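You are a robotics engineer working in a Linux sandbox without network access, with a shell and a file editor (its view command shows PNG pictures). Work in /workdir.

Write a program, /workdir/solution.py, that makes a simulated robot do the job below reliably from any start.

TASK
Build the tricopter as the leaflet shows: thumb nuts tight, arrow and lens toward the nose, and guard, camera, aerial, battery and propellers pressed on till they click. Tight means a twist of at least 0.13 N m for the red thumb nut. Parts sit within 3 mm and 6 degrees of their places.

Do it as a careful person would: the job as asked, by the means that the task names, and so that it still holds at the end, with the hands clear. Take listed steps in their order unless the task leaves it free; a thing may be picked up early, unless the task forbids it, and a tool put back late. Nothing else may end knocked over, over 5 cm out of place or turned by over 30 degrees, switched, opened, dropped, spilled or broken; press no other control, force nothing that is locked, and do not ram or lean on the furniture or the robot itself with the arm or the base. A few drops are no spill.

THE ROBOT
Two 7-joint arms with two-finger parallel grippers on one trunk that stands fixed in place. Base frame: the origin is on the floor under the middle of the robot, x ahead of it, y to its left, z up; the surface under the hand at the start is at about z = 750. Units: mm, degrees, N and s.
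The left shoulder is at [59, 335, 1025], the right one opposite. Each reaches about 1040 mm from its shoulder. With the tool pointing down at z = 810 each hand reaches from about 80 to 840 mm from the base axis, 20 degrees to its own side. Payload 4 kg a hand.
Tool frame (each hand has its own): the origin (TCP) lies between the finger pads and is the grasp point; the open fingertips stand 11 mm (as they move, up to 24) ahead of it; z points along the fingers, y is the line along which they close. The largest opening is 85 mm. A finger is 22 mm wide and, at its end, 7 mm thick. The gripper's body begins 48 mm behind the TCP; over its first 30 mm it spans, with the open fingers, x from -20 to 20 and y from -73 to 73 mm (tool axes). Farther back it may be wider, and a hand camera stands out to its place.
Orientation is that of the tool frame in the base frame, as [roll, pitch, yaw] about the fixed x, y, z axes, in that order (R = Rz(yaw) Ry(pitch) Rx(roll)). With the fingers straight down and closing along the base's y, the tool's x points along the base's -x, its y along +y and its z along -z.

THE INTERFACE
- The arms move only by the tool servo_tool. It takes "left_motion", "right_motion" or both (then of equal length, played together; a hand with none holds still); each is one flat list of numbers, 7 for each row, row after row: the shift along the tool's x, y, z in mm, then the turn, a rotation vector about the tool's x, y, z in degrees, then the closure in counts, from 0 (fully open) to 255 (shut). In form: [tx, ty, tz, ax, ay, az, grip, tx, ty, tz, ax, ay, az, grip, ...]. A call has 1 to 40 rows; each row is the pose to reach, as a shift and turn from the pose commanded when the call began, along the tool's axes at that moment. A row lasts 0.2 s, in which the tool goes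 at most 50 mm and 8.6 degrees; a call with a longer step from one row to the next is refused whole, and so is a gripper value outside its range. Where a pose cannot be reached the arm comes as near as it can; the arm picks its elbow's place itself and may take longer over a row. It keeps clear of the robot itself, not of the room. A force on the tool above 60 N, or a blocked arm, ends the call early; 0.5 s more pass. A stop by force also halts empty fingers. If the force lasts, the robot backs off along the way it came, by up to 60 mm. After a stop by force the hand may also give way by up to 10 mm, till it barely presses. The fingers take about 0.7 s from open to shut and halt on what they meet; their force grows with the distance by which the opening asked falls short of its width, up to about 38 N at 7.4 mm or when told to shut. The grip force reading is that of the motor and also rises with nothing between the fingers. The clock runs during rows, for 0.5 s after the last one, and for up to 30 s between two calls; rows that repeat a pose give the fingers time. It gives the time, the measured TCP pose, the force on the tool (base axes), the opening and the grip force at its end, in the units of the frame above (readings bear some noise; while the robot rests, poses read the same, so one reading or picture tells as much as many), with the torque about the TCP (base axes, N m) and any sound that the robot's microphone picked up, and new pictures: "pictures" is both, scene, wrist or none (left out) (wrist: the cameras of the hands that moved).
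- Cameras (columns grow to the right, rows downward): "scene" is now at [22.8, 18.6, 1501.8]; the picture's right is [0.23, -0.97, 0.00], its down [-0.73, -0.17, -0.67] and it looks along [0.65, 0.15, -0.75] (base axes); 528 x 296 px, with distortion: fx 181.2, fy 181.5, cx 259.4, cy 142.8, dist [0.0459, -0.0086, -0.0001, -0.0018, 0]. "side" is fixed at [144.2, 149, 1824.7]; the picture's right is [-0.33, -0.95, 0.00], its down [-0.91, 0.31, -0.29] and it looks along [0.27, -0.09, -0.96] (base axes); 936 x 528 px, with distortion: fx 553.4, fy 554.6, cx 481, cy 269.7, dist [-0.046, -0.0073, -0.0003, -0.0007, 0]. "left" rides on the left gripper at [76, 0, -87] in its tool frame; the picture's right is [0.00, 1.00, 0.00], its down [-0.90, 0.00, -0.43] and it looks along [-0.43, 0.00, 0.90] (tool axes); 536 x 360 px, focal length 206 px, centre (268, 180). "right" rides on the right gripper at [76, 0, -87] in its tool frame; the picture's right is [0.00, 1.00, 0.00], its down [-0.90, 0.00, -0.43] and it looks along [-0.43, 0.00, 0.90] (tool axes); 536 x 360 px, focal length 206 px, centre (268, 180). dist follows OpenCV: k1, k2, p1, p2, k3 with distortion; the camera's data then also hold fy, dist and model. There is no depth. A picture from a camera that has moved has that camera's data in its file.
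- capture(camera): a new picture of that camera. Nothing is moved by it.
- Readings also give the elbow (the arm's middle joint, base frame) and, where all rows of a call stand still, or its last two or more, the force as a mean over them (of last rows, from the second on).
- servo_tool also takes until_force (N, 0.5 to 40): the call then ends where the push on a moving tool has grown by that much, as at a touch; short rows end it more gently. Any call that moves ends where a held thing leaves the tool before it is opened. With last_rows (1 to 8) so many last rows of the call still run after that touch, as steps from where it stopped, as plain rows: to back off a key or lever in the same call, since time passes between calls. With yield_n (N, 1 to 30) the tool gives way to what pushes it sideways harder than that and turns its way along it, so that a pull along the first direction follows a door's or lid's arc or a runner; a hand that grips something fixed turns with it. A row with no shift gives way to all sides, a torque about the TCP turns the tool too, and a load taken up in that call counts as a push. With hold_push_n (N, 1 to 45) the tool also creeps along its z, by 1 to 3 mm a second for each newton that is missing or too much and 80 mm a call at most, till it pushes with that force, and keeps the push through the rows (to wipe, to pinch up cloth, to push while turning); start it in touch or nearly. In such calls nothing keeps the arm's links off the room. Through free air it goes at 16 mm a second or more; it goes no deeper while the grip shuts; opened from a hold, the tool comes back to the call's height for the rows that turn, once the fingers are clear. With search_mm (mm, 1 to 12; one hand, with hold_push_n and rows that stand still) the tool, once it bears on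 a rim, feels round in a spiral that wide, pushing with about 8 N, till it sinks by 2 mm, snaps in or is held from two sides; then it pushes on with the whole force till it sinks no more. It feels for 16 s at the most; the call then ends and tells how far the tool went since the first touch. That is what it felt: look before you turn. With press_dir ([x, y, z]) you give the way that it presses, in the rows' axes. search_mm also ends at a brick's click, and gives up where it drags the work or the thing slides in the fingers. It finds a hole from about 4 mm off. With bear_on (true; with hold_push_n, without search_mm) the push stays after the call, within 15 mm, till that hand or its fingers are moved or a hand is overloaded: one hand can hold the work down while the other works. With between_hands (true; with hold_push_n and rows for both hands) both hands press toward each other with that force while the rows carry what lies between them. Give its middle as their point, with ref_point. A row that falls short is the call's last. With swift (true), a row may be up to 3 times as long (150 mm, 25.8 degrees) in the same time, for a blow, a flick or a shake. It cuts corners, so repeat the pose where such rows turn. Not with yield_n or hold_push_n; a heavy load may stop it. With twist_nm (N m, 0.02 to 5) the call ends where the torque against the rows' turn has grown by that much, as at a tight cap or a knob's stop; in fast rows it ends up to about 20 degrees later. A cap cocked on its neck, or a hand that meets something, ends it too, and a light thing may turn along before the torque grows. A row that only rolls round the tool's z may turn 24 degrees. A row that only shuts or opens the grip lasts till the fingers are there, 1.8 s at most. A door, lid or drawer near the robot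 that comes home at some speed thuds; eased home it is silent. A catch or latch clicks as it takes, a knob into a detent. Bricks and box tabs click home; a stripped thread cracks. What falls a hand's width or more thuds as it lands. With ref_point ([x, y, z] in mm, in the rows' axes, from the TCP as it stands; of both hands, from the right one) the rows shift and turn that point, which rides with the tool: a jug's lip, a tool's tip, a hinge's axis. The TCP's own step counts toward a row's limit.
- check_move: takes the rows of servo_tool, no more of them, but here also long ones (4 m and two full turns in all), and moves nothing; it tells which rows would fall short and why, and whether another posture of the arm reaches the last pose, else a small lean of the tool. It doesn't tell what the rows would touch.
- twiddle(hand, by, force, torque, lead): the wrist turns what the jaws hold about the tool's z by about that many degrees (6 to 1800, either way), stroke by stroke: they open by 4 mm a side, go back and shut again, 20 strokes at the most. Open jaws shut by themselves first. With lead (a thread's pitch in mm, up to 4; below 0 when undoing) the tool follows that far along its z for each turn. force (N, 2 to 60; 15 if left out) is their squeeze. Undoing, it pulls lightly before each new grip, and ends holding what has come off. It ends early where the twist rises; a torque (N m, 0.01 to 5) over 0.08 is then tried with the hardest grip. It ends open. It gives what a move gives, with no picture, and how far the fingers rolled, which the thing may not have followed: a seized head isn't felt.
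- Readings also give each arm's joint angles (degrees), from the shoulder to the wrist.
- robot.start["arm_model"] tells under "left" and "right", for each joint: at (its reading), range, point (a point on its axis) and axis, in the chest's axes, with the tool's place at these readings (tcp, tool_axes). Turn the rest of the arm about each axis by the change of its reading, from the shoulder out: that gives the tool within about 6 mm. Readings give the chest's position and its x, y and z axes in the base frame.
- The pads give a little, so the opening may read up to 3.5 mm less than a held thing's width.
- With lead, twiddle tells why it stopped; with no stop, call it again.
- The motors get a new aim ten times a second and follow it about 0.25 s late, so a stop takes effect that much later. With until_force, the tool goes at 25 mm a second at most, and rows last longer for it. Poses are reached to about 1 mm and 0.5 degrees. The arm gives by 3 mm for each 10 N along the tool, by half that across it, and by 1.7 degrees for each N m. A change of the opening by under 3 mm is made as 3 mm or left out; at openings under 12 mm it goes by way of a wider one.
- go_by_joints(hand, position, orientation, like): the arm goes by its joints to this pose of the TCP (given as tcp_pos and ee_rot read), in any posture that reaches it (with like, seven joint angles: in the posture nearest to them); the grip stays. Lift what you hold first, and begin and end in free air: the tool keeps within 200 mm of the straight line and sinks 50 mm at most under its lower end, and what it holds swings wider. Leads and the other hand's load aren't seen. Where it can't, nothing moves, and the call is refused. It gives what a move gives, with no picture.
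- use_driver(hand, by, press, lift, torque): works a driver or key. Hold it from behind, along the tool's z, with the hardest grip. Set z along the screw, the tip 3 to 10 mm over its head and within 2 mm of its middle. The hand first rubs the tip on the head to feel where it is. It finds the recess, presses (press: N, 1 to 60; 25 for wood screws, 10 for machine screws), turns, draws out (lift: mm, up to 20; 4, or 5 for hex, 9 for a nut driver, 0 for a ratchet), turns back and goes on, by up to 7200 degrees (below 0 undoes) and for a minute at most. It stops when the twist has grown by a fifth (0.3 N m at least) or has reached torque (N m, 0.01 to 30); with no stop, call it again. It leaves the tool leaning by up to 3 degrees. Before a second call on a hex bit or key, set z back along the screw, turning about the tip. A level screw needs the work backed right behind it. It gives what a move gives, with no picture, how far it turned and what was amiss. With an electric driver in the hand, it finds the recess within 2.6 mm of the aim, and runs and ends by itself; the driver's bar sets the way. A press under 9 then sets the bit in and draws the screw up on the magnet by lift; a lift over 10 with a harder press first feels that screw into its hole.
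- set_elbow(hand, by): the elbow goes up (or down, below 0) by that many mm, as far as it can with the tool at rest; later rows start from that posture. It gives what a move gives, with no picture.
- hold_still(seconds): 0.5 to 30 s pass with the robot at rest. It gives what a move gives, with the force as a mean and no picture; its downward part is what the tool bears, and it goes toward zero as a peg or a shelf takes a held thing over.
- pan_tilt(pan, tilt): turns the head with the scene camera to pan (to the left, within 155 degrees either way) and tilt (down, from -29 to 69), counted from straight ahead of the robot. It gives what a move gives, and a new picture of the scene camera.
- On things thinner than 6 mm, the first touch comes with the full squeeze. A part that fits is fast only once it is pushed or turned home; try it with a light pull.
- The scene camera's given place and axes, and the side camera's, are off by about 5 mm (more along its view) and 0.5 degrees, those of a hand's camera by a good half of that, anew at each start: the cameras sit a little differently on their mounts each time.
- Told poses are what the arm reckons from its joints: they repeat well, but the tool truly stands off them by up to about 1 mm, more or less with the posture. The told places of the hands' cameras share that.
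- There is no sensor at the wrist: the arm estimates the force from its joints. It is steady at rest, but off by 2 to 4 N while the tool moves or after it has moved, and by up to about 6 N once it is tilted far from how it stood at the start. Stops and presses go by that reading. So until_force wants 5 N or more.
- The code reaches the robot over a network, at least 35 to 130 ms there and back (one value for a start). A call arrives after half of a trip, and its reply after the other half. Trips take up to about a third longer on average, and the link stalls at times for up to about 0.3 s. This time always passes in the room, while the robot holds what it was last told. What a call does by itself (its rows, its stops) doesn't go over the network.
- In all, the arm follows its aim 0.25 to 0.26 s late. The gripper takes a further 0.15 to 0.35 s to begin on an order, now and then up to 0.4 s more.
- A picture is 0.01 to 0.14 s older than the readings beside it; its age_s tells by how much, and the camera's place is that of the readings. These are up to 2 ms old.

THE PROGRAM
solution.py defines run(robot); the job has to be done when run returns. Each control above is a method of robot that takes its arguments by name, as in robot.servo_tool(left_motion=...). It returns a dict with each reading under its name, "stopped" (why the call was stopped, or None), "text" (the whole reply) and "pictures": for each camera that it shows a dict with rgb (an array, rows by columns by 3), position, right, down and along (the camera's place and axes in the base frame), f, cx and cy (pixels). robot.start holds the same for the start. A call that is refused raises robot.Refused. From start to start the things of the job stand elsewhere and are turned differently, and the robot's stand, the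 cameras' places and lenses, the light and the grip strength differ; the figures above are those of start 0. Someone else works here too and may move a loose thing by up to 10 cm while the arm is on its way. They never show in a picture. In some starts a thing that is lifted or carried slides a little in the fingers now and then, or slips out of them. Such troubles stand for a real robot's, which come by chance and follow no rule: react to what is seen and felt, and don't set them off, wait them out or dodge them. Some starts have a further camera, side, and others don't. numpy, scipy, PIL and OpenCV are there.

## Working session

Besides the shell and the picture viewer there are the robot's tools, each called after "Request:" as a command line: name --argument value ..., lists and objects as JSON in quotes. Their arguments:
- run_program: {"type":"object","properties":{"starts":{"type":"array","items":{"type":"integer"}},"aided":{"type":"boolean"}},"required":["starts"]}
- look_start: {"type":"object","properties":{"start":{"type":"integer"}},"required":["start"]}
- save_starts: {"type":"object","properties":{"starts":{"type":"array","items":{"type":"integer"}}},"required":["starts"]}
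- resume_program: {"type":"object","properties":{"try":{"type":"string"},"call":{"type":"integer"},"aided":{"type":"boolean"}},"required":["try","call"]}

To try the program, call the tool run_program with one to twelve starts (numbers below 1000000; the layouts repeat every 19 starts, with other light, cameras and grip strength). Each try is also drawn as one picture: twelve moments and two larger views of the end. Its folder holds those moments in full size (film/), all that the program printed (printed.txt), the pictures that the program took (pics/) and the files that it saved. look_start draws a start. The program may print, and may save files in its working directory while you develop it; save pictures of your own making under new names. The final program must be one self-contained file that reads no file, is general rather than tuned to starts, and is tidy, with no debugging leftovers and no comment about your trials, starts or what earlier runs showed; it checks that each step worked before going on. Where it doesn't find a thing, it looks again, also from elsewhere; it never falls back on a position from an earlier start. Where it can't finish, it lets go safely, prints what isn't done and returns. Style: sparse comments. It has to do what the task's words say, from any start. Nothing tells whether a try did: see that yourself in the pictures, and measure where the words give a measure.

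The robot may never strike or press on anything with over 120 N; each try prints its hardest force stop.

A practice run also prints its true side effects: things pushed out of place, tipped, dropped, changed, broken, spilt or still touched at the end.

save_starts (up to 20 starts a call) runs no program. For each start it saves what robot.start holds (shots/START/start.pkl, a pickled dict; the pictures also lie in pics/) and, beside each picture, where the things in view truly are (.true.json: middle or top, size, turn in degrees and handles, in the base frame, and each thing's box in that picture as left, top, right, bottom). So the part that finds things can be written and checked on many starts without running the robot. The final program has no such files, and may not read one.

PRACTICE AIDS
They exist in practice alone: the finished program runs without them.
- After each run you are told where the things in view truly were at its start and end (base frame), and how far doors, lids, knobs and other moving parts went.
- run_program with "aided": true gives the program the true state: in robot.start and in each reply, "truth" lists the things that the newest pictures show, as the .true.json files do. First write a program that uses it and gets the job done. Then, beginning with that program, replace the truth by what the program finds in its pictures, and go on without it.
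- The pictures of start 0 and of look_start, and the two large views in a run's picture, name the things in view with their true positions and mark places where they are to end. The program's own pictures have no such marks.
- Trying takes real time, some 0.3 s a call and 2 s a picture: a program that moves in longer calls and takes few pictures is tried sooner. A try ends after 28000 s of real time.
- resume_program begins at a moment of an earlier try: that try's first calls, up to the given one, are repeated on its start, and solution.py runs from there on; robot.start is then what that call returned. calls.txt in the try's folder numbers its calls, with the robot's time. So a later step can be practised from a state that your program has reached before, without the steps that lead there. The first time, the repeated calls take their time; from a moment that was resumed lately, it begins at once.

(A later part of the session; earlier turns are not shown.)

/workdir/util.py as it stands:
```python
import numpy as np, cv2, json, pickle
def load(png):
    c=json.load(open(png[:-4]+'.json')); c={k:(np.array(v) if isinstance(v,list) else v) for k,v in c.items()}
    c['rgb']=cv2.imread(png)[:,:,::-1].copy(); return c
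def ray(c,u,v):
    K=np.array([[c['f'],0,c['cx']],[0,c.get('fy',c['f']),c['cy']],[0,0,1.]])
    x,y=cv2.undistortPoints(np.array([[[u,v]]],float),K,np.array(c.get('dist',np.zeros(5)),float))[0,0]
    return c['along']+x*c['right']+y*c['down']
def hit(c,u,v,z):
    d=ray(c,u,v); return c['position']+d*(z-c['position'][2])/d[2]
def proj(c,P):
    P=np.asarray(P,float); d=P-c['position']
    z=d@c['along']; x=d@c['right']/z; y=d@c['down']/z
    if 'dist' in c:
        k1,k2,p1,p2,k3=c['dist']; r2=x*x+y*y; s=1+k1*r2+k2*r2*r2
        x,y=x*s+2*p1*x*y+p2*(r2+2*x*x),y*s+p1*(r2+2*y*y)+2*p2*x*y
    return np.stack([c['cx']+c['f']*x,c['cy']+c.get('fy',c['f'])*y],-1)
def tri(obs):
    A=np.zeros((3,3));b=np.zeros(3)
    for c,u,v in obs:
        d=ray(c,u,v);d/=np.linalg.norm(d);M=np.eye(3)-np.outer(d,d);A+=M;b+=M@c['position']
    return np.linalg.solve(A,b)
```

```bash
cd /workdir; cut -c1-190 runs/003_start0/printed.txt | grep -v "name" | head -50; cat > mont.py <<'E'
import cv2,glob,numpy as np,sys
def mont(files,out,cols=3,sc=1.2,crop=None,flip=True):
    a=[]
    for f in files:
        x=cv2.imread(f) if isinstance(f,str) else f
        if flip:x=x[::-1,::-1]
        if crop: x=x[crop[1]:crop[3],crop[0]:crop[2]]
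        x=cv2.resize(x,None,fx=sc,fy=sc,interpolation=cv2.INTER_CUBIC)
        if isinstance(f,str): cv2.putText(x,f.split('/')[-1][:-4],(3,14),0,0.5,(0,255,255),1)
        a.append(x)
    while len(a)%cols:a.append(a[0]*0)
    cv2.imwrite(out,np.vstack([np.hstack(a[i:i+cols]) for i in range(0,len(a),cols)]))
E
python3 -c "
from mont import *
f=sorted(glob.glob('runs/003_start0/pics/*left.png'))[1:];print(f)
mont(f[:4]+f[4:8][::-1]+f[8:12],'/tmp/a.png',4,2.4,(168,125,368,305))
"
```

```text
[-0.8971466  -0.0777387   0.43483868]
clear 20.588274312011162 [ 813.35244823  272.95380892 1005.40244185]
 left t 3.4 p [ 803.5  271.9 1012.7] err [-0.69 -0.25 -0.42] [-0.03  0.3  -0.1 ] f [-0.5 -0.2  2.1] tq [ 0.07  0.13 -0.01] op 85.0 q [-4.4, 37.2, -21.9, 84.2, 68.8, 24.0, 111.4]
clear 20.588274312011148 [ 822.23244823  170.47380892 1005.40244185]
 left t 4.6 p [ 813.7  170.1 1013.3] err [0.63 0.43 0.18] [0.18 0.12 0.13] f [1.8 0.4 1.5] tq [-0.14  0.33  0.05] op 85.0 q [7.9, 41.3, -20.8, 76.1, 68.7, 33.5, 106.8]
clear 20.588274312011063 [ 831.11244823   67.99380892 1005.40244185]
 left t 5.8 p [ 822.    68.1 1012.8] err [ 0.05  0.91 -0.32] [0.18 0.12 0.23] f [ 0.6 -0.4  1.2] tq [0.01 0.1  0.03] op 85.0 q [18.6, 47.8, -21.1, 63.1, 66.5, 43.4, 107.5]
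clear 20.588274312011063 [ 839.99244823  -34.48619108 1005.40244185]
 left t 7.0 p [ 830.9  -35.2 1013.4] err [0.07 0.09 0.28] [0.18 0.22 0.13] f [ 0.7 -1.1  0.9] tq [-0.08  0.15  0.18] op 85.0 q [29.1, 57.9, -21.7, 41.5, 63.3, 54.6, 113.9]
clear 20.588274312011027 [803.59244823 -37.28619108 929.80244185]
 left t 8.2 p [793.8 -39.3 937.9] err [-0.63 -1.21  0.38] [ 0.06  0.01 -0.02] f [ 0.6 -0.6  1.6] tq [-0.03  0.43  0.18] op 85.0 q [30.7, 56.6, -17.5, 58.4, 71.8, 46.7, 95.3]
clear 20.58827431201102 [794.71244823  65.19380892 929.80244185]
 left t 9.3 p [784.3  63.9 937.4] err [-1.25 -0.49 -0.12] [-0.01  0.1  -0.2 ] f [ 1.6 -0.5 -0.6] tq [-0.24  0.22  0.2 ] op 85.0 q [23.1, 47.7, -13.4, 77.1, 78.2, 35.2, 86.7]
clear 20.588274312011126 [785.83244823 167.67380892 929.80244185]
 left t 10.7 p [775.7 166.7 937.7] err [-0.97 -0.17  0.18] [ 0.06  0.11 -0.02] f [ 1.5 -1.3  0.9] tq [0.03 0.23 0.19] op 85.0 q [14.8, 41.6, -10.0, 89.5, 88.4, 25.0, 78.7]
clear 20.588274312011126 [776.95244823 270.15380892 929.80244185]
 left t 11.9 p [767.2 268.7 937.6] err [-0.59 -0.65  0.08] [-0.01  0.1  -0.1 ] f [0.8 0.  0.5] tq [-0.06  0.25  0.06] op 85.0 q [4.8, 37.9, -7.6, 97.2, 106.3, 15.6, 66.5]
clear 16.256241575419317 [746.43548507 267.85477269 856.46732316]
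 left t 12.9 p [738.2 266.9 866.1] err [ 0.22 -0.22  1.15] [-0.18 -0.32 -0.11] f [-0.3  0.1  0.7] tq [-0.08  0.02  0.03] op 85.0 q [1.1, 43.0, -13.5, 101.7, 118.2, 20.1, 55.5]
clear 16.256241575419317 [755.31548507 165.37477269 856.46732316]
 left t 14.0 p [746.7 164.7 865. ] err [-0.16  0.06  0.05] [-0.12 -0.21 -0.04] f [0.3 0.1 0.3] tq [-0.11  0.19 -0.05] op 85.0 q [15.1, 45.8, -10.1, 93.9, 96.8, 24.3, 67.8]
clear 16.256241575419214 [764.19548507  62.89477269 856.46732316]
 left t 15.5 p [755.3  61.6 864.6] err [-0.44 -0.56 -0.35] [-0.06 -0.11  0.03] f [-0.9 -0.5  0.5] tq [-0.04 -0.09  0.01] op 85.0 q [23.2, 51.4, -13.9, 81.3, 81.8, 33.8, 79.8]
clear 16.256241575419217 [773.07548507 -39.58522731 856.46732316]
 left t 17.4 p [764.9 -38.9 866.4] err [0.28 1.42 1.45] [-0.06 -0.11  0.03] f [-0.1 -0.6  0.5] tq [-0.1   0.01  0.15] op 85.0 q [30.6, 59.1, -17.7, 63.7, 72.8, 44.2, 89.9]
 left t 24.5 p [391.7 235.3 815.1] err [0.43 0.3  0.1 ] [-0.1  -0.    0.13] f [-1.1 -1.3 -0.7] tq [ 0.1  -0.13  0.01] op 85.0 q [-17.6, 45.0, -46.8, 108.6, 30.4, 56.6, 135.2]
 left t 27.4 p [363.4 235.5 814.7] err [16.09  0.5  -0.3 ] [ 0.07 19.5   0.14] f [ 0.3 -0.5  1.8] tq [0.03 0.12 0.06] op 85.0 q [22.9, 21.7, -0.2, 142.6, 77.5, 6.4, 80.1]
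 left t 29.8 p [372.5 236.3 811.5] err [15.66 -0.15 -3.5 ] [-0.33 19.42  0.09] f [ 0.  -0.8  0.9] tq [-0.19 -0.04  0.  ] op 85.0 q [21.3, 36.1, -13.2, 114.1, 28.5, 51.7, 68.4]
 left t 33.4 p [372.7 233.9 812.5] err [15.86  0.35 -2.5 ] [-0.42 19.24 -0.09] f [-0.3 -0.1 -1.1] tq [-0.11 -0.15  0.04] op 85.0 q [-49.4, 65.5, -80.2, 123.5, 57.1, 51.5, 175.8]
 left t 37.9 p [579.7 314.3 765. ] err [-19.57  -6.7  -50.  ] [-1.25 23.85 -2.45] f [-24.6 -15.7  37.8] tq [-1.01 -0.12 -0.69] op 86.4 q [-6.9, 85.3, -49.6, 25.6, 41.9, 116.1, 168.8]
STOP stopped in row 5 (left hand): the force on the tool passed its limit at 60 N (the readings are from after the stop); the commanded pose is now the measured one
 left t 39.6 p [575.4 315.8 762.9] err [0. 0. 0.] [0. 0. 0.] f [-1.1  1.3  5.2] tq [-0.01 -0.17 -0.16] op 86.4 q [-23.7, 67.3, -54.3, 74.8, 47.3, 74.9, 149.4]
 left t 42.2 p [564.9 320.2 813.4] err [ 0.06 -2.25 -1.6 ] [-0.   -0.21  0.22] f [-1.5 -0.7  1. ] tq [-0.19 -0.15 -0.14] op 85.0 q [-2.8, 43.9, -28.3, 103.1, 62.5, 51.0, 54.6]
 left t 47.0 p [564.3 318.1 813.4] err [-0.54 -1.45 -1.6 ] [0.16 0.11 9.2 ] f [-0.9  0.2 -0.8] tq [-0.27 -0.03 -0.02] op 85.0 q [-51.6, 93.3, -104.6, 107.2, 90.8, 80.2, 175.5]
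 left t 51.0 p [469.2 123.5 812.5] err [ 29.93 -19.5   -2.5 ] [ 0.39 -0.07  9.5 ] f [-1.3 -0.2  0.7] tq [-0.11 -0.17 -0.11] op 85.0 q [-13.2, 82.3, -92.9, 86.8, 67.7, 95.2, 95.3]
 left t 53.0 p [425.7 115.8 812.7] err [ 30.39 -27.2   -2.3 ] [ 0.1  -0.19  9.36] f [0.6 0.4 1. ] tq [ 0.02  0.18 -0.13] op 85.0 q [6.0, 68.6, -77.3, 131.0, 102.0, 95.6, 34.6]
 left t 55.1 p [434.8 119.4 812.8] err [ 29.96 -25.05  -2.2 ] [ 0.01 -0.21  9.72] f [-0.1 -0.6  0.7] tq [-0.15  0.    0.1 ] op 85.0 q [7.3, 68.2, -73.9, 99.7, 74.4, 96.3, 9.2]
 left t 58.7 p [436.1 116.1 813.1] err [ 31.26 -25.45  -1.9 ] [ 0.21 -0.3   8.97] f [-0.1 -0.7  0.6] tq [ 0.01  0.19 -0.09] op 85.0 q [-26.4, 67.4, -82.9, 129.2, 98.9, 55.7, 121.6]
 right t 65.9 p [ 674.9 -195.1  815.5] err [-0.37 -0.1   0.5 ] [-0.  -0.1 -0.2] f [-0.7  0.6 -0.8] tq [-0.27 -0.02  0.06] op 85.0 q [2.4, 75.8, -48.9, 27.3, 41.3, 99.5, 156.9]
 right t 68.5 p [ 631.  -194.9  815.2] err [-0.31  0.1   0.2 ] [-0.08 -0.1  -0.06] f [ 1.9 -0.2 -0.2] tq [-0.03  0.28 -0.12] op 85.0 q [-6.8, 47.6, -38.8, 111.5, 107.3, 36.5, 68.7]
 right t 71.6 p [ 640.4 -193.7  814.5] err [-0.44 -0.15 -0.5 ] [-0.14 -0.24  0.27] f [-0.6  0.3  1.1] tq [-0.16  0.09 -0.14] op 85.0 q [5.3, 44.9, 4.5, 91.3, 138.0, -37.3, 90.4]
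 right t 75.2 p [ 639.9 -196.6  815.3] err [-0.94 -0.15  0.3 ] [-0.04 -0.34  0.03] f [ 1.  -0.5 -1.5] tq [-0.1   0.23 -0.07] op 85.0 q [57.8, 69.2, 72.4, 79.9, 133.9, -60.2, -51.2]
 right t 79.7 p [597.2 -90.8 815.6] err [-0.07  0.2   0.6 ] [-0.29 -0.3   0.08] f [ 0.3 -0.4  0.7] tq [-0.09  0.08  0.07] op 85.0 q [36.9, 65.5, 45.0, 51.3, 138.3, -90.6, -2.1]
 right t 82.1 p [552.7 -91.7 815.2] err [-0.61 -0.7   0.2 ] [-0.  -0.1 -0.1] f [ 0.8 -0.2  0.3] tq [ 0.01  0.26 -0.06] op 85.0 q [75.5, 53.0, 59.7, 117.8, 79.8, -21.4, 53.2]
 right t 84.3 p [562.2 -89.1 814.5] err [-0.64  0.45 -0.5 ] [ 0.31 -0.07  0.04] f [ 1.4 -0.4  0.8] tq [-0.06  0.37  0.08] op 85.0 q [52.2, 53.5, 60.0, 105.5, 94.8, -61.6, 107.9]
 right t 88.1 p [562.8 -92.9 814.7] err [-0.04 -0.45 -0.3 ] [ 0.09 -0.16 -0.12] f [-0.1  0.6  1.1] tq [-0.14  0.17 -0.01] op 85.0 q [74.0, 79.4, 89.5, 82.4, 120.6, -75.5, -54.2]
 right t 93.8 p [ 724.4 -204.9  835.9] err [-91.87  62.1   20.9 ] [-0.11 -5.6  -0.28] f [0.6 1.  1.5] tq [-0.27  0.07  0.04] op 85.0 q [11.4, 79.5, 63.7, 2.6, 115.2, -108.7, -9.8]
 right t 96.8 p [ 680.3 -205.4  832.1] err [-92.01  61.6   17.1 ] [ 0.22 -5.5  -0.12] f [1.1 0.1 0.6] tq [ 0.02  0.41 -0.2 ] op 85.0 q [56.1, 60.8, 67.0, 109.7, 68.1, -37.5, 72.3]
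 right t 99.0 p [ 690.1 -203.5  832.7] err [-91.74  62.05  17.7 ] [ 0.04 -5.74  0.01] f [-0.5 -1.   2.1] tq [ 0.09  0.16 -0.05] op 85.0 q [34.1, 61.5, 64.8, 87.2, 92.2, -72.7, 111.7]
 right t 102.8 p [ 690.6 -206.6  832.9] err [-91.24  61.85  17.9 ] [-0.08 -5.46 -0.15] f [ 0.6 -0.1 -0.7] tq [-0.29  0.13 -0.02] op 85.0 q [56.1, 80.8, 92.5, 74.6, 113.7, -71.0, -44.1]
['runs/003_start0/pics/002_left.png', 'runs/003_start0/pics/003_left.png', 'runs/003_start0/pics/004_left.png', 'runs/003_start0/pics/006_left.png', 'runs/003_start0/pics/007_left.png', 'runs/003_start0/pics/008_left.png', 'runs/003_start0/pics/009_left.png', 'runs/003_start0/pics/010_left.png', 'runs/003_start0/pics/012_left.png', 'runs/003_start0/pics/013_left.png', 'runs/003_start0/pics/014_left.png', 'runs/003_start0/pics/015_left.png', 'runs/003_start0/pics/019_left.png', 'runs/003_start0/pics/021_left.png', 'runs/003_start0/pics/022_left.png', 'runs/003_start0/pics/024_left.png', 'runs/003_start0/pics/027_left.png', 'runs/003_start0/pics/028_left.png', 'runs/003_start0/pics/029_left.png', 'runs/003_start0/pics/031_left.png', 'runs/003_start0/pics/034_left.png', 'runs/003_start0/pics/035_left.png', 'runs/003_start0/pics/036_left.png', 'runs/003_start0/pics/038_left.png']
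```

View /tmp/a.png

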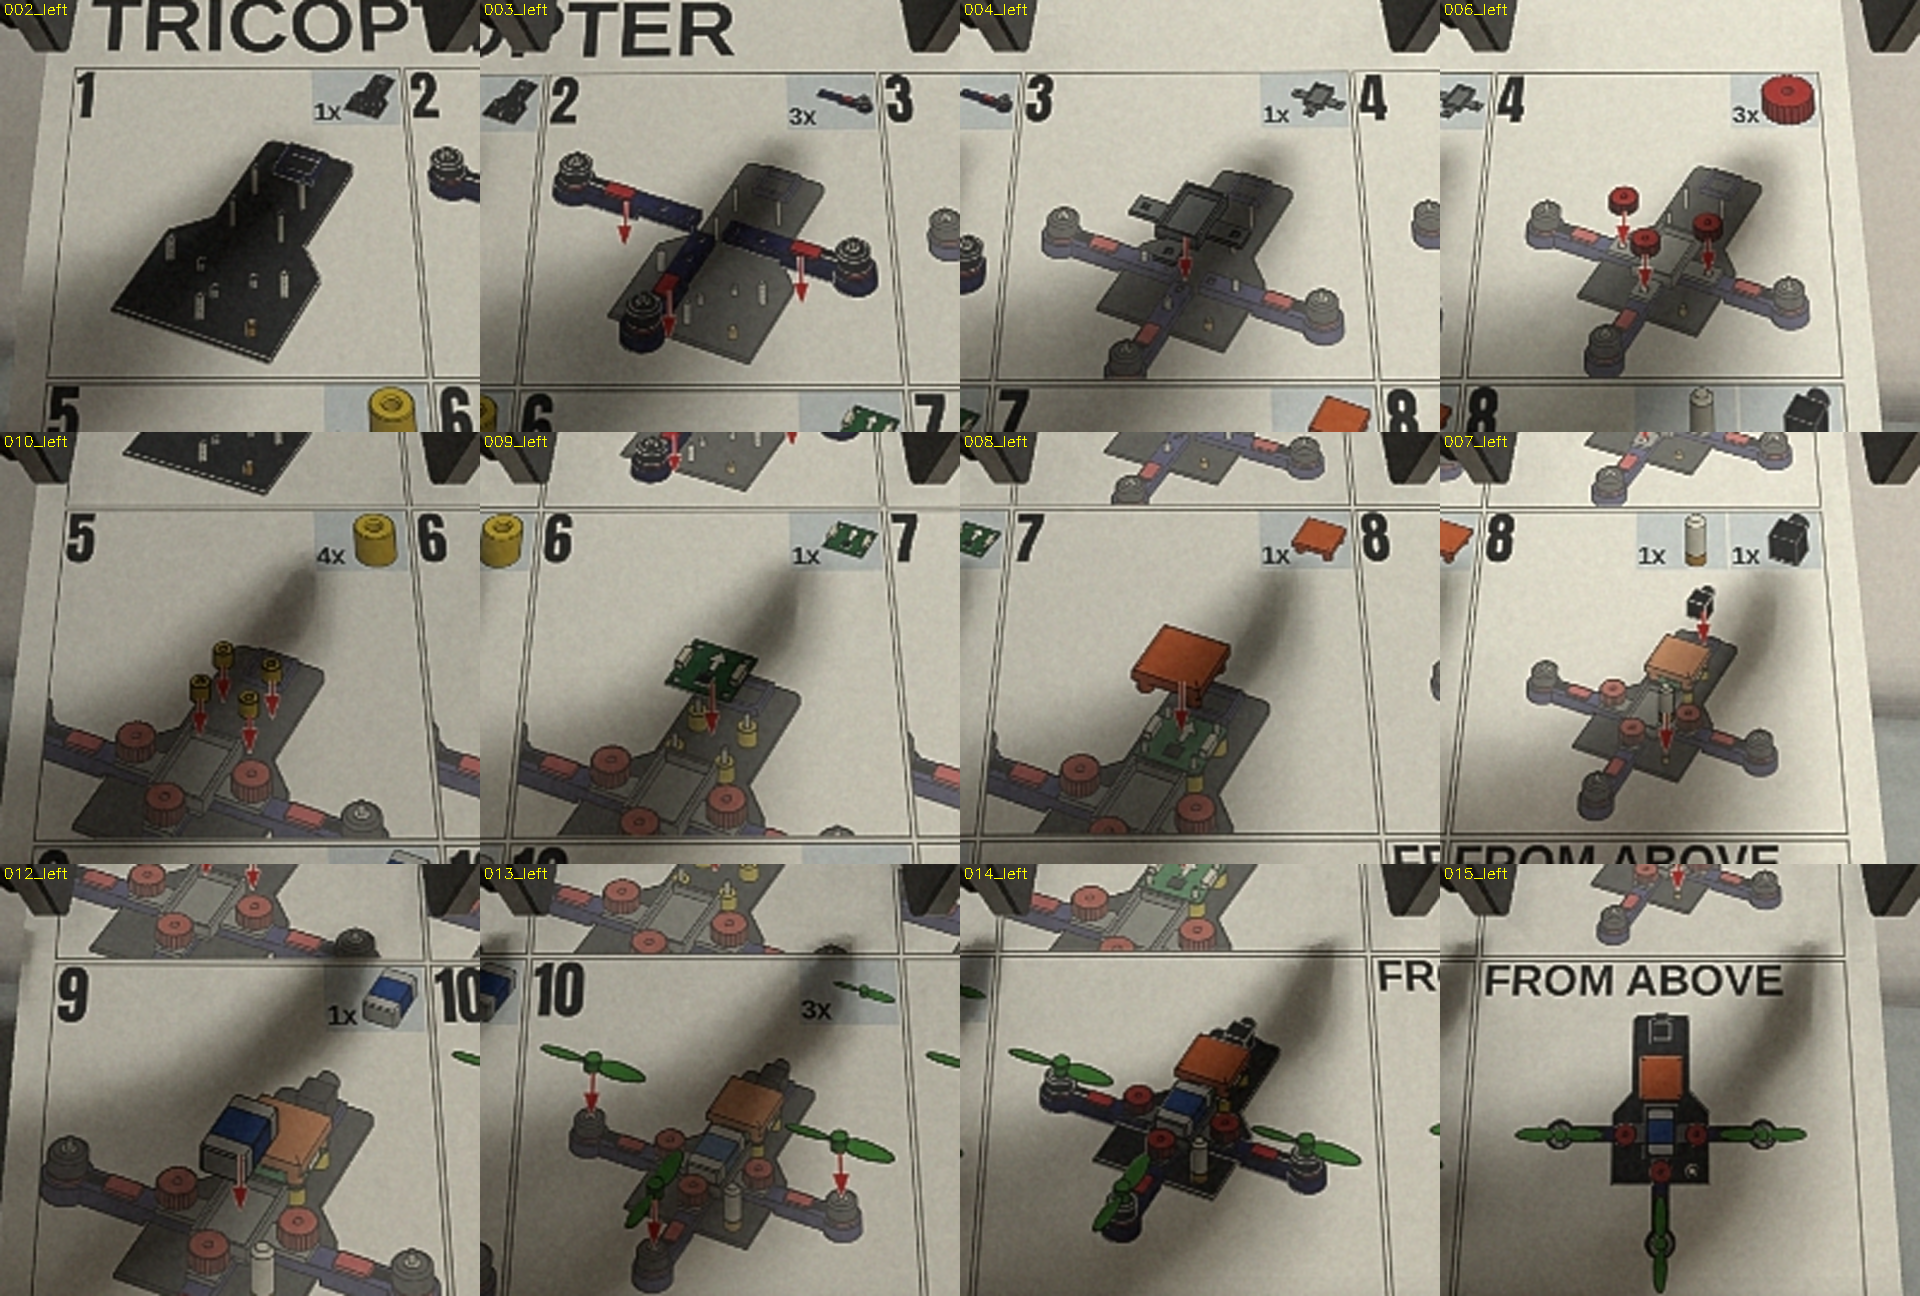

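```bash
cd /workdir; python3 -c "
from mont import *
f=sorted(glob.glob('runs/003_start0/pics/*left.png'))[13:];print(f)
mont(f,'/tmp/a.png',4,1.8,(134,110,402,360))
f=sorted(glob.glob('runs/003_start0/pics/*right.png'))[1:];print(f)
mont(f,'/tmp/b.png',5,1.4,(134,110,402,360))
"
```

```text
['runs/003_start0/pics/019_left.png', 'runs/003_start0/pics/021_left.png', 'runs/003_start0/pics/022_left.png', 'runs/003_start0/pics/024_left.png', 'runs/003_start0/pics/027_left.png', 'runs/003_start0/pics/028_left.png', 'runs/003_start0/pics/029_left.png', 'runs/003_start0/pics/031_left.png', 'runs/003_start0/pics/034_left.png', 'runs/003_start0/pics/035_left.png', 'runs/003_start0/pics/036_left.png', 'runs/003_start0/pics/038_left.png']
['runs/003_start0/pics/042_right.png', 'runs/003_start0/pics/043_right.png', 'runs/003_start0/pics/045_right.png', 'runs/003_start0/pics/046_right.png', 'runs/003_start0/pics/050_right.png', 'runs/003_start0/pics/051_right.png', 'runs/003_start0/pics/053_right.png', 'runs/003_start0/pics/054_right.png', 'runs/003_start0/pics/058_right.png', 'runs/003_start0/pics/060_right.png', 'runs/003_start0/pics/061_right.png', 'runs/003_start0/pics/063_right.png', 'runs/003_start0/pics/067_right.png', 'runs/003_start0/pics/068_right.png', 'runs/003_start0/pics/069_right.png', 'runs/003_start0/pics/071_right.png', 'runs/003_start0/pics/075_right.png', 'runs/003_start0/pics/076_right.png', 'runs/003_start0/pics/077_right.png', 'runs/003_start0/pics/078_right.png']
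```

View /tmp/a.png

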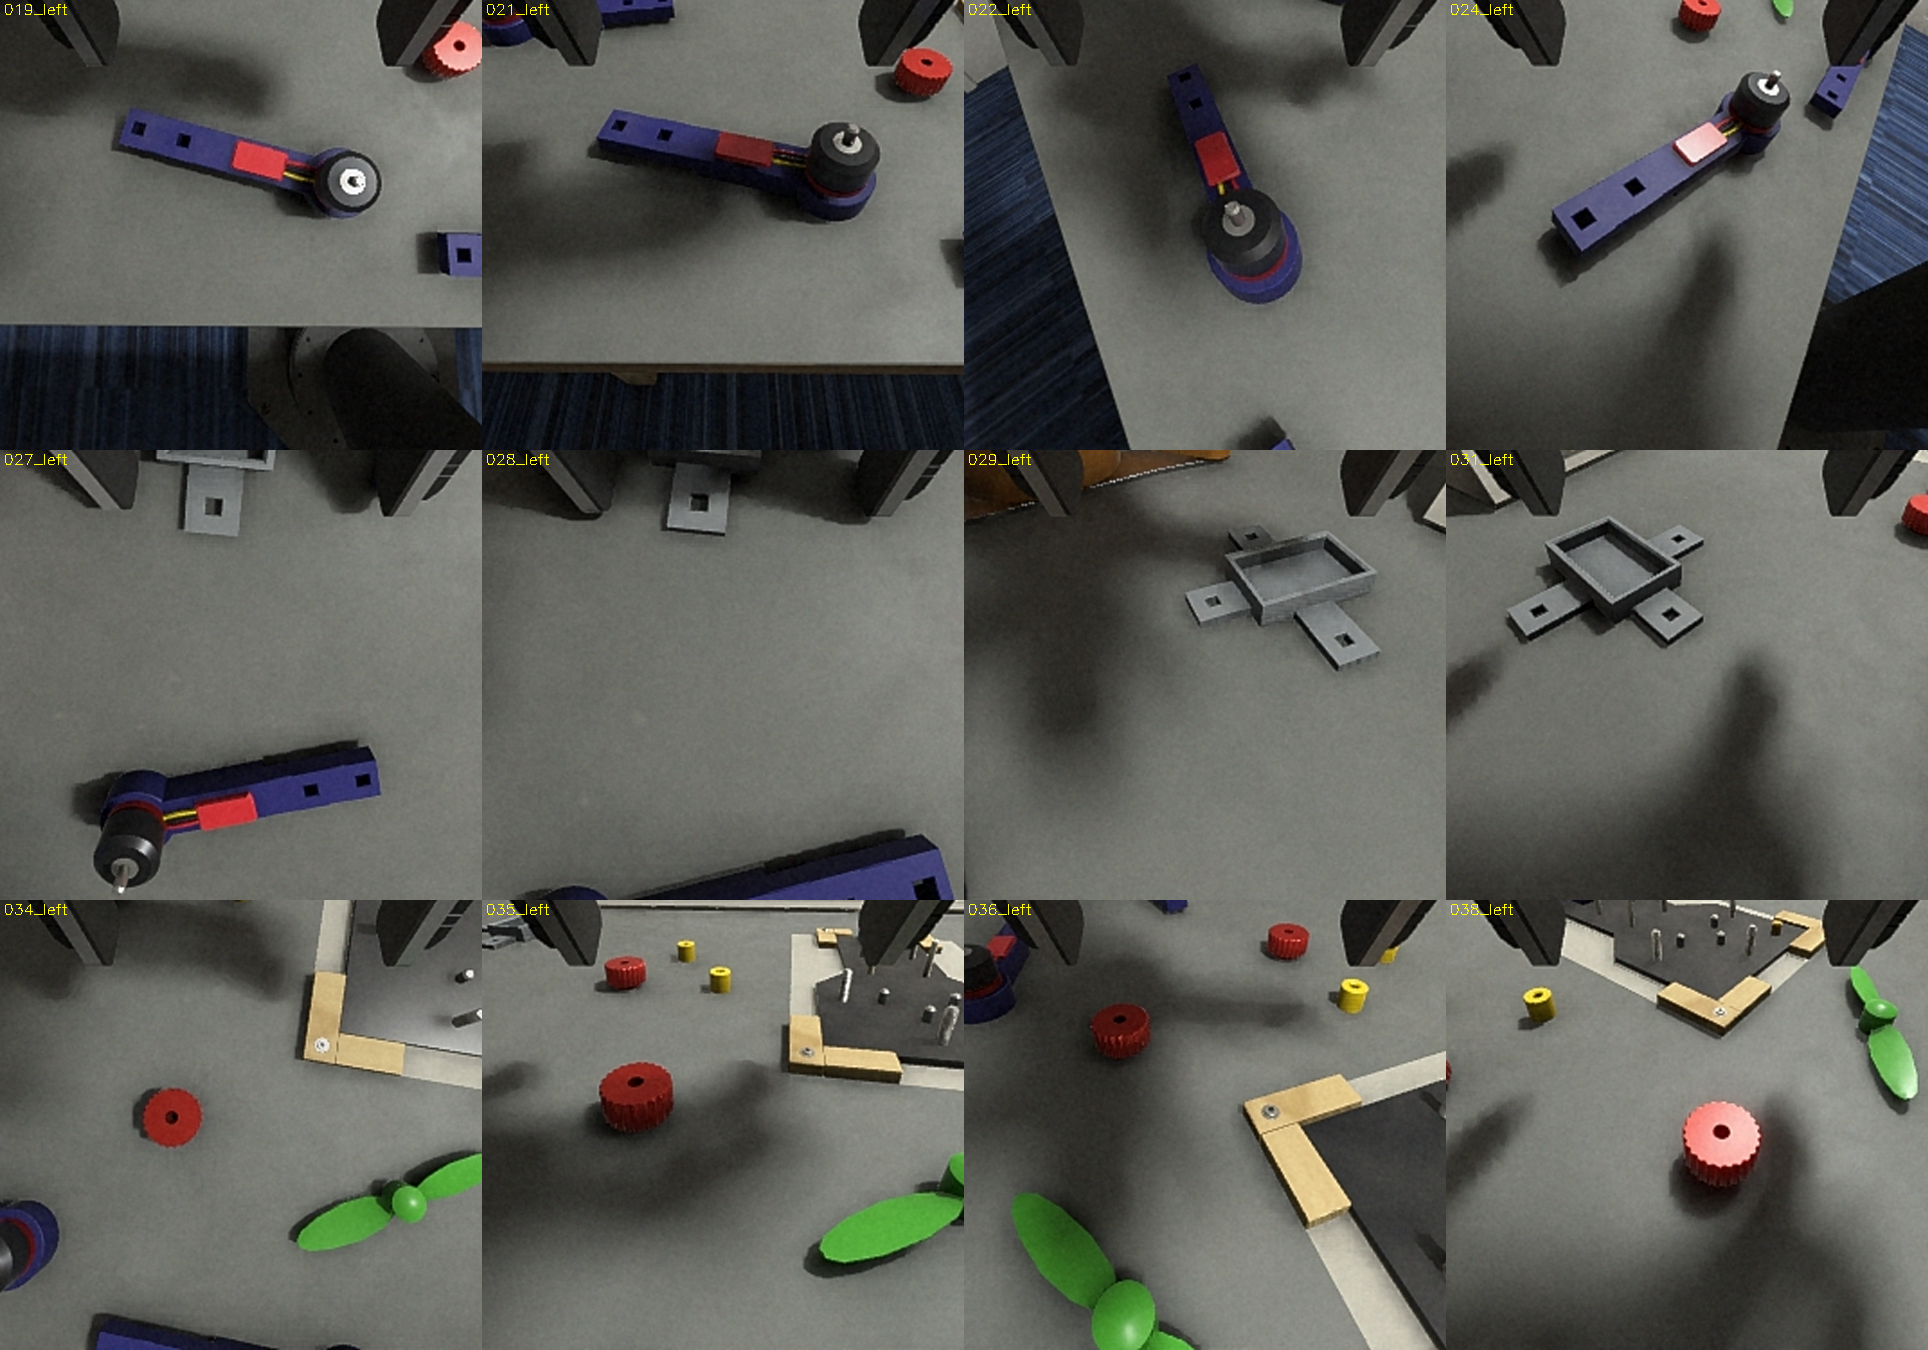

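View /tmp/b.png

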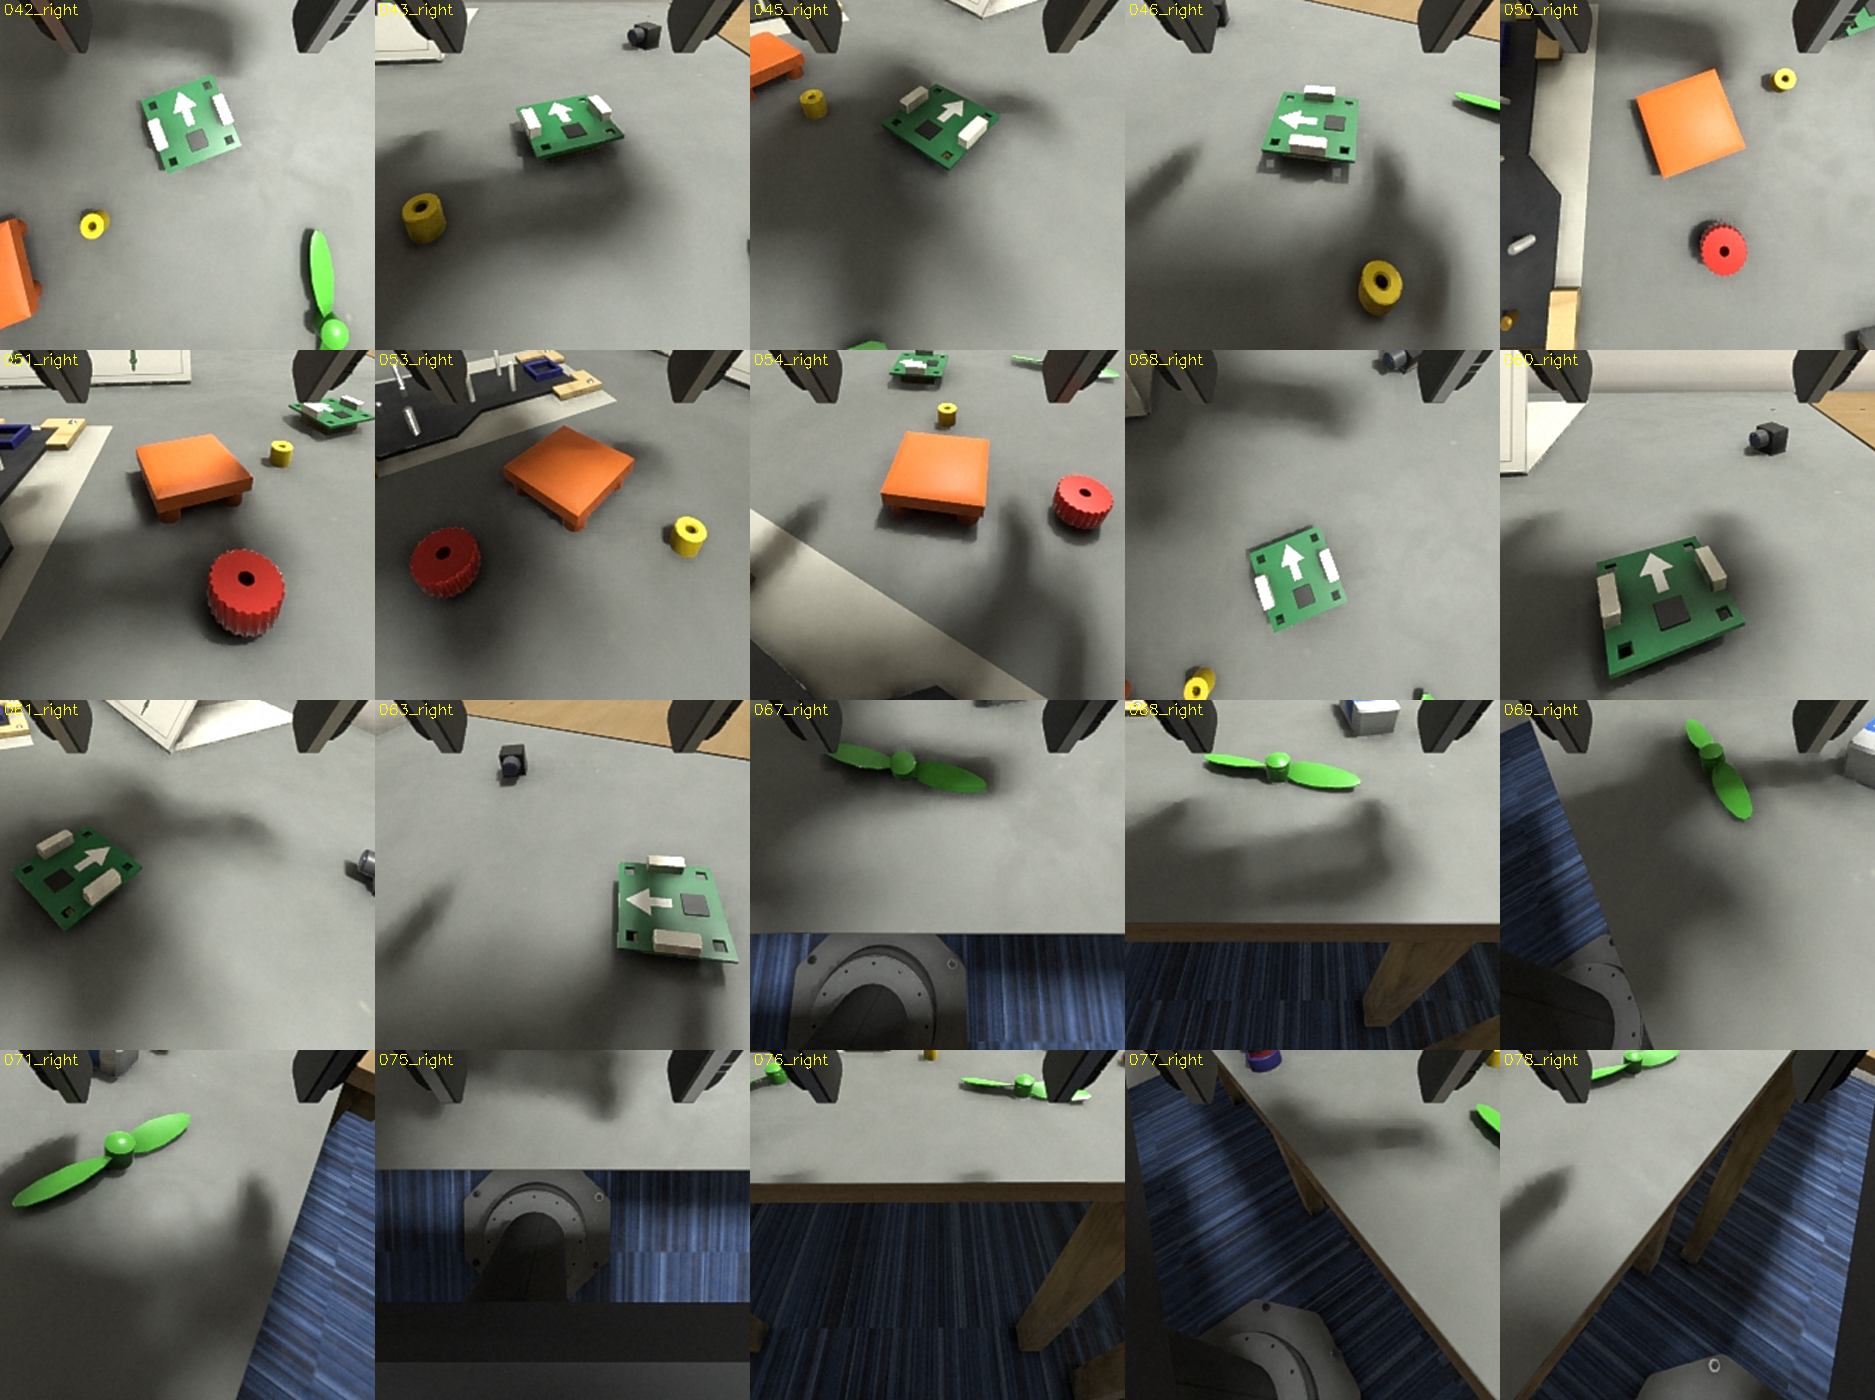

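```bash
cd /workdir; python3 - <<'E'
import json,glob,numpy as np,collections
D=collections.defaultdict(list)
for s in range(19):
    th={}
    for f in glob.glob(f'shots/{s}/pics/*.true.json'):
        for t in json.load(open(f))['things']: th[(t['name'],tuple(t['centre']))]=t
    for t in th.values(): D[t['name']].append(t['centre']+[t['yaw'],t['tilt']]+t['size'])
for k,v in D.items():
    v=np.array(v);sh=np.minimum(np.hypot(v[:,0]-59,v[:,1]-335),np.hypot(v[:,0]-59,v[:,1]+335))
    print(k,len(v),v.min(0),v.max(0),'sh',sh.min().round(),np.sort(sh)[-3:].round())
E
python3 -c "
import cv2,numpy as np
from util import *
out=[]
for s in range(19):
    c=load(f'shots/{s}/pics/000_side.png')
    X,Y=np.meshgrid(np.arange(900,250,-2.2),np.arange(560,-460,-2.2),indexing='ij')
    uv=proj(c,np.stack([X,Y,X*0+755],-1)).astype(np.float32)
    im=cv2.remap(c['rgb'],uv[...,0],uv[...,1],cv2.INTER_CUBIC)[:,:,::-1].copy()
    cv2.putText(im,str(s),(3,20),0,0.7,(0,255,255),2);out.append(im)
out.append(out[0]*0)
cv2.imwrite('/tmp/a.png',np.vstack([np.hstack(out[i:i+4]) for i in range(0,20,4)]))
"
```

```text
motor arm 57 [ 316.    2.  768. -176.    0.  108.   29.   37.] [734. 410. 768. 177.   0. 108.  29.  37.] sh 273.0 [632. 649. 680.]
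clamp plate 19 [ 491.  191.  756. -178.    0.   92.   76.   12.] [832. 388. 756. 180.   0.  92.  76.  12.] sh 455.0 [664. 700. 773.]
damper sleeve 76 [ 329. -391.  756. -166.    0.   12.   12.   12.] [895. 312. 756. 176.   0.  12.  12.  12.] sh 302.0 [759. 788. 848.]
flight board 19 [ 522. -274.  764. -123.    0.   42.   42.    8.] [764.  -1. 764. -51.   0.  42.  42.   8.] sh 479.0 [727. 742. 759.]
red thumb nut 57 [ 331. -172.  757. -180.    0.   23.   23.   15.] [769. 406. 757. 178.   0.  23.  23.  15.] sh 298.0 [724. 735. 758.]
board guard 19 [ 339. -393.  760. -139.    0.   45.   45.   20.] [674.  23. 760. 176.   0.  45.  45.  20.] sh 298.0 [604. 652. 690.]
small camera 19 [ 386. -288.  760. -129.    0.   19.   28.   20.] [808.  99. 760. 139.   0.  19.  28.  20.] sh 350.0 [725. 735. 754.]
flight battery 19 [ 412. -309.  759. -179.    0.   28.   48.   19.] [783.  16. 759. 154.   0.  28.  48.  19.] sh 354.0 [739. 739. 744.]
stub aerial 19 [ 374. -409.  756. -167.   90.   13.   13.   37.] [777.  49. 756. 178.  90.  13.  13.  37.] sh 324.0 [707. 721. 767.]
```

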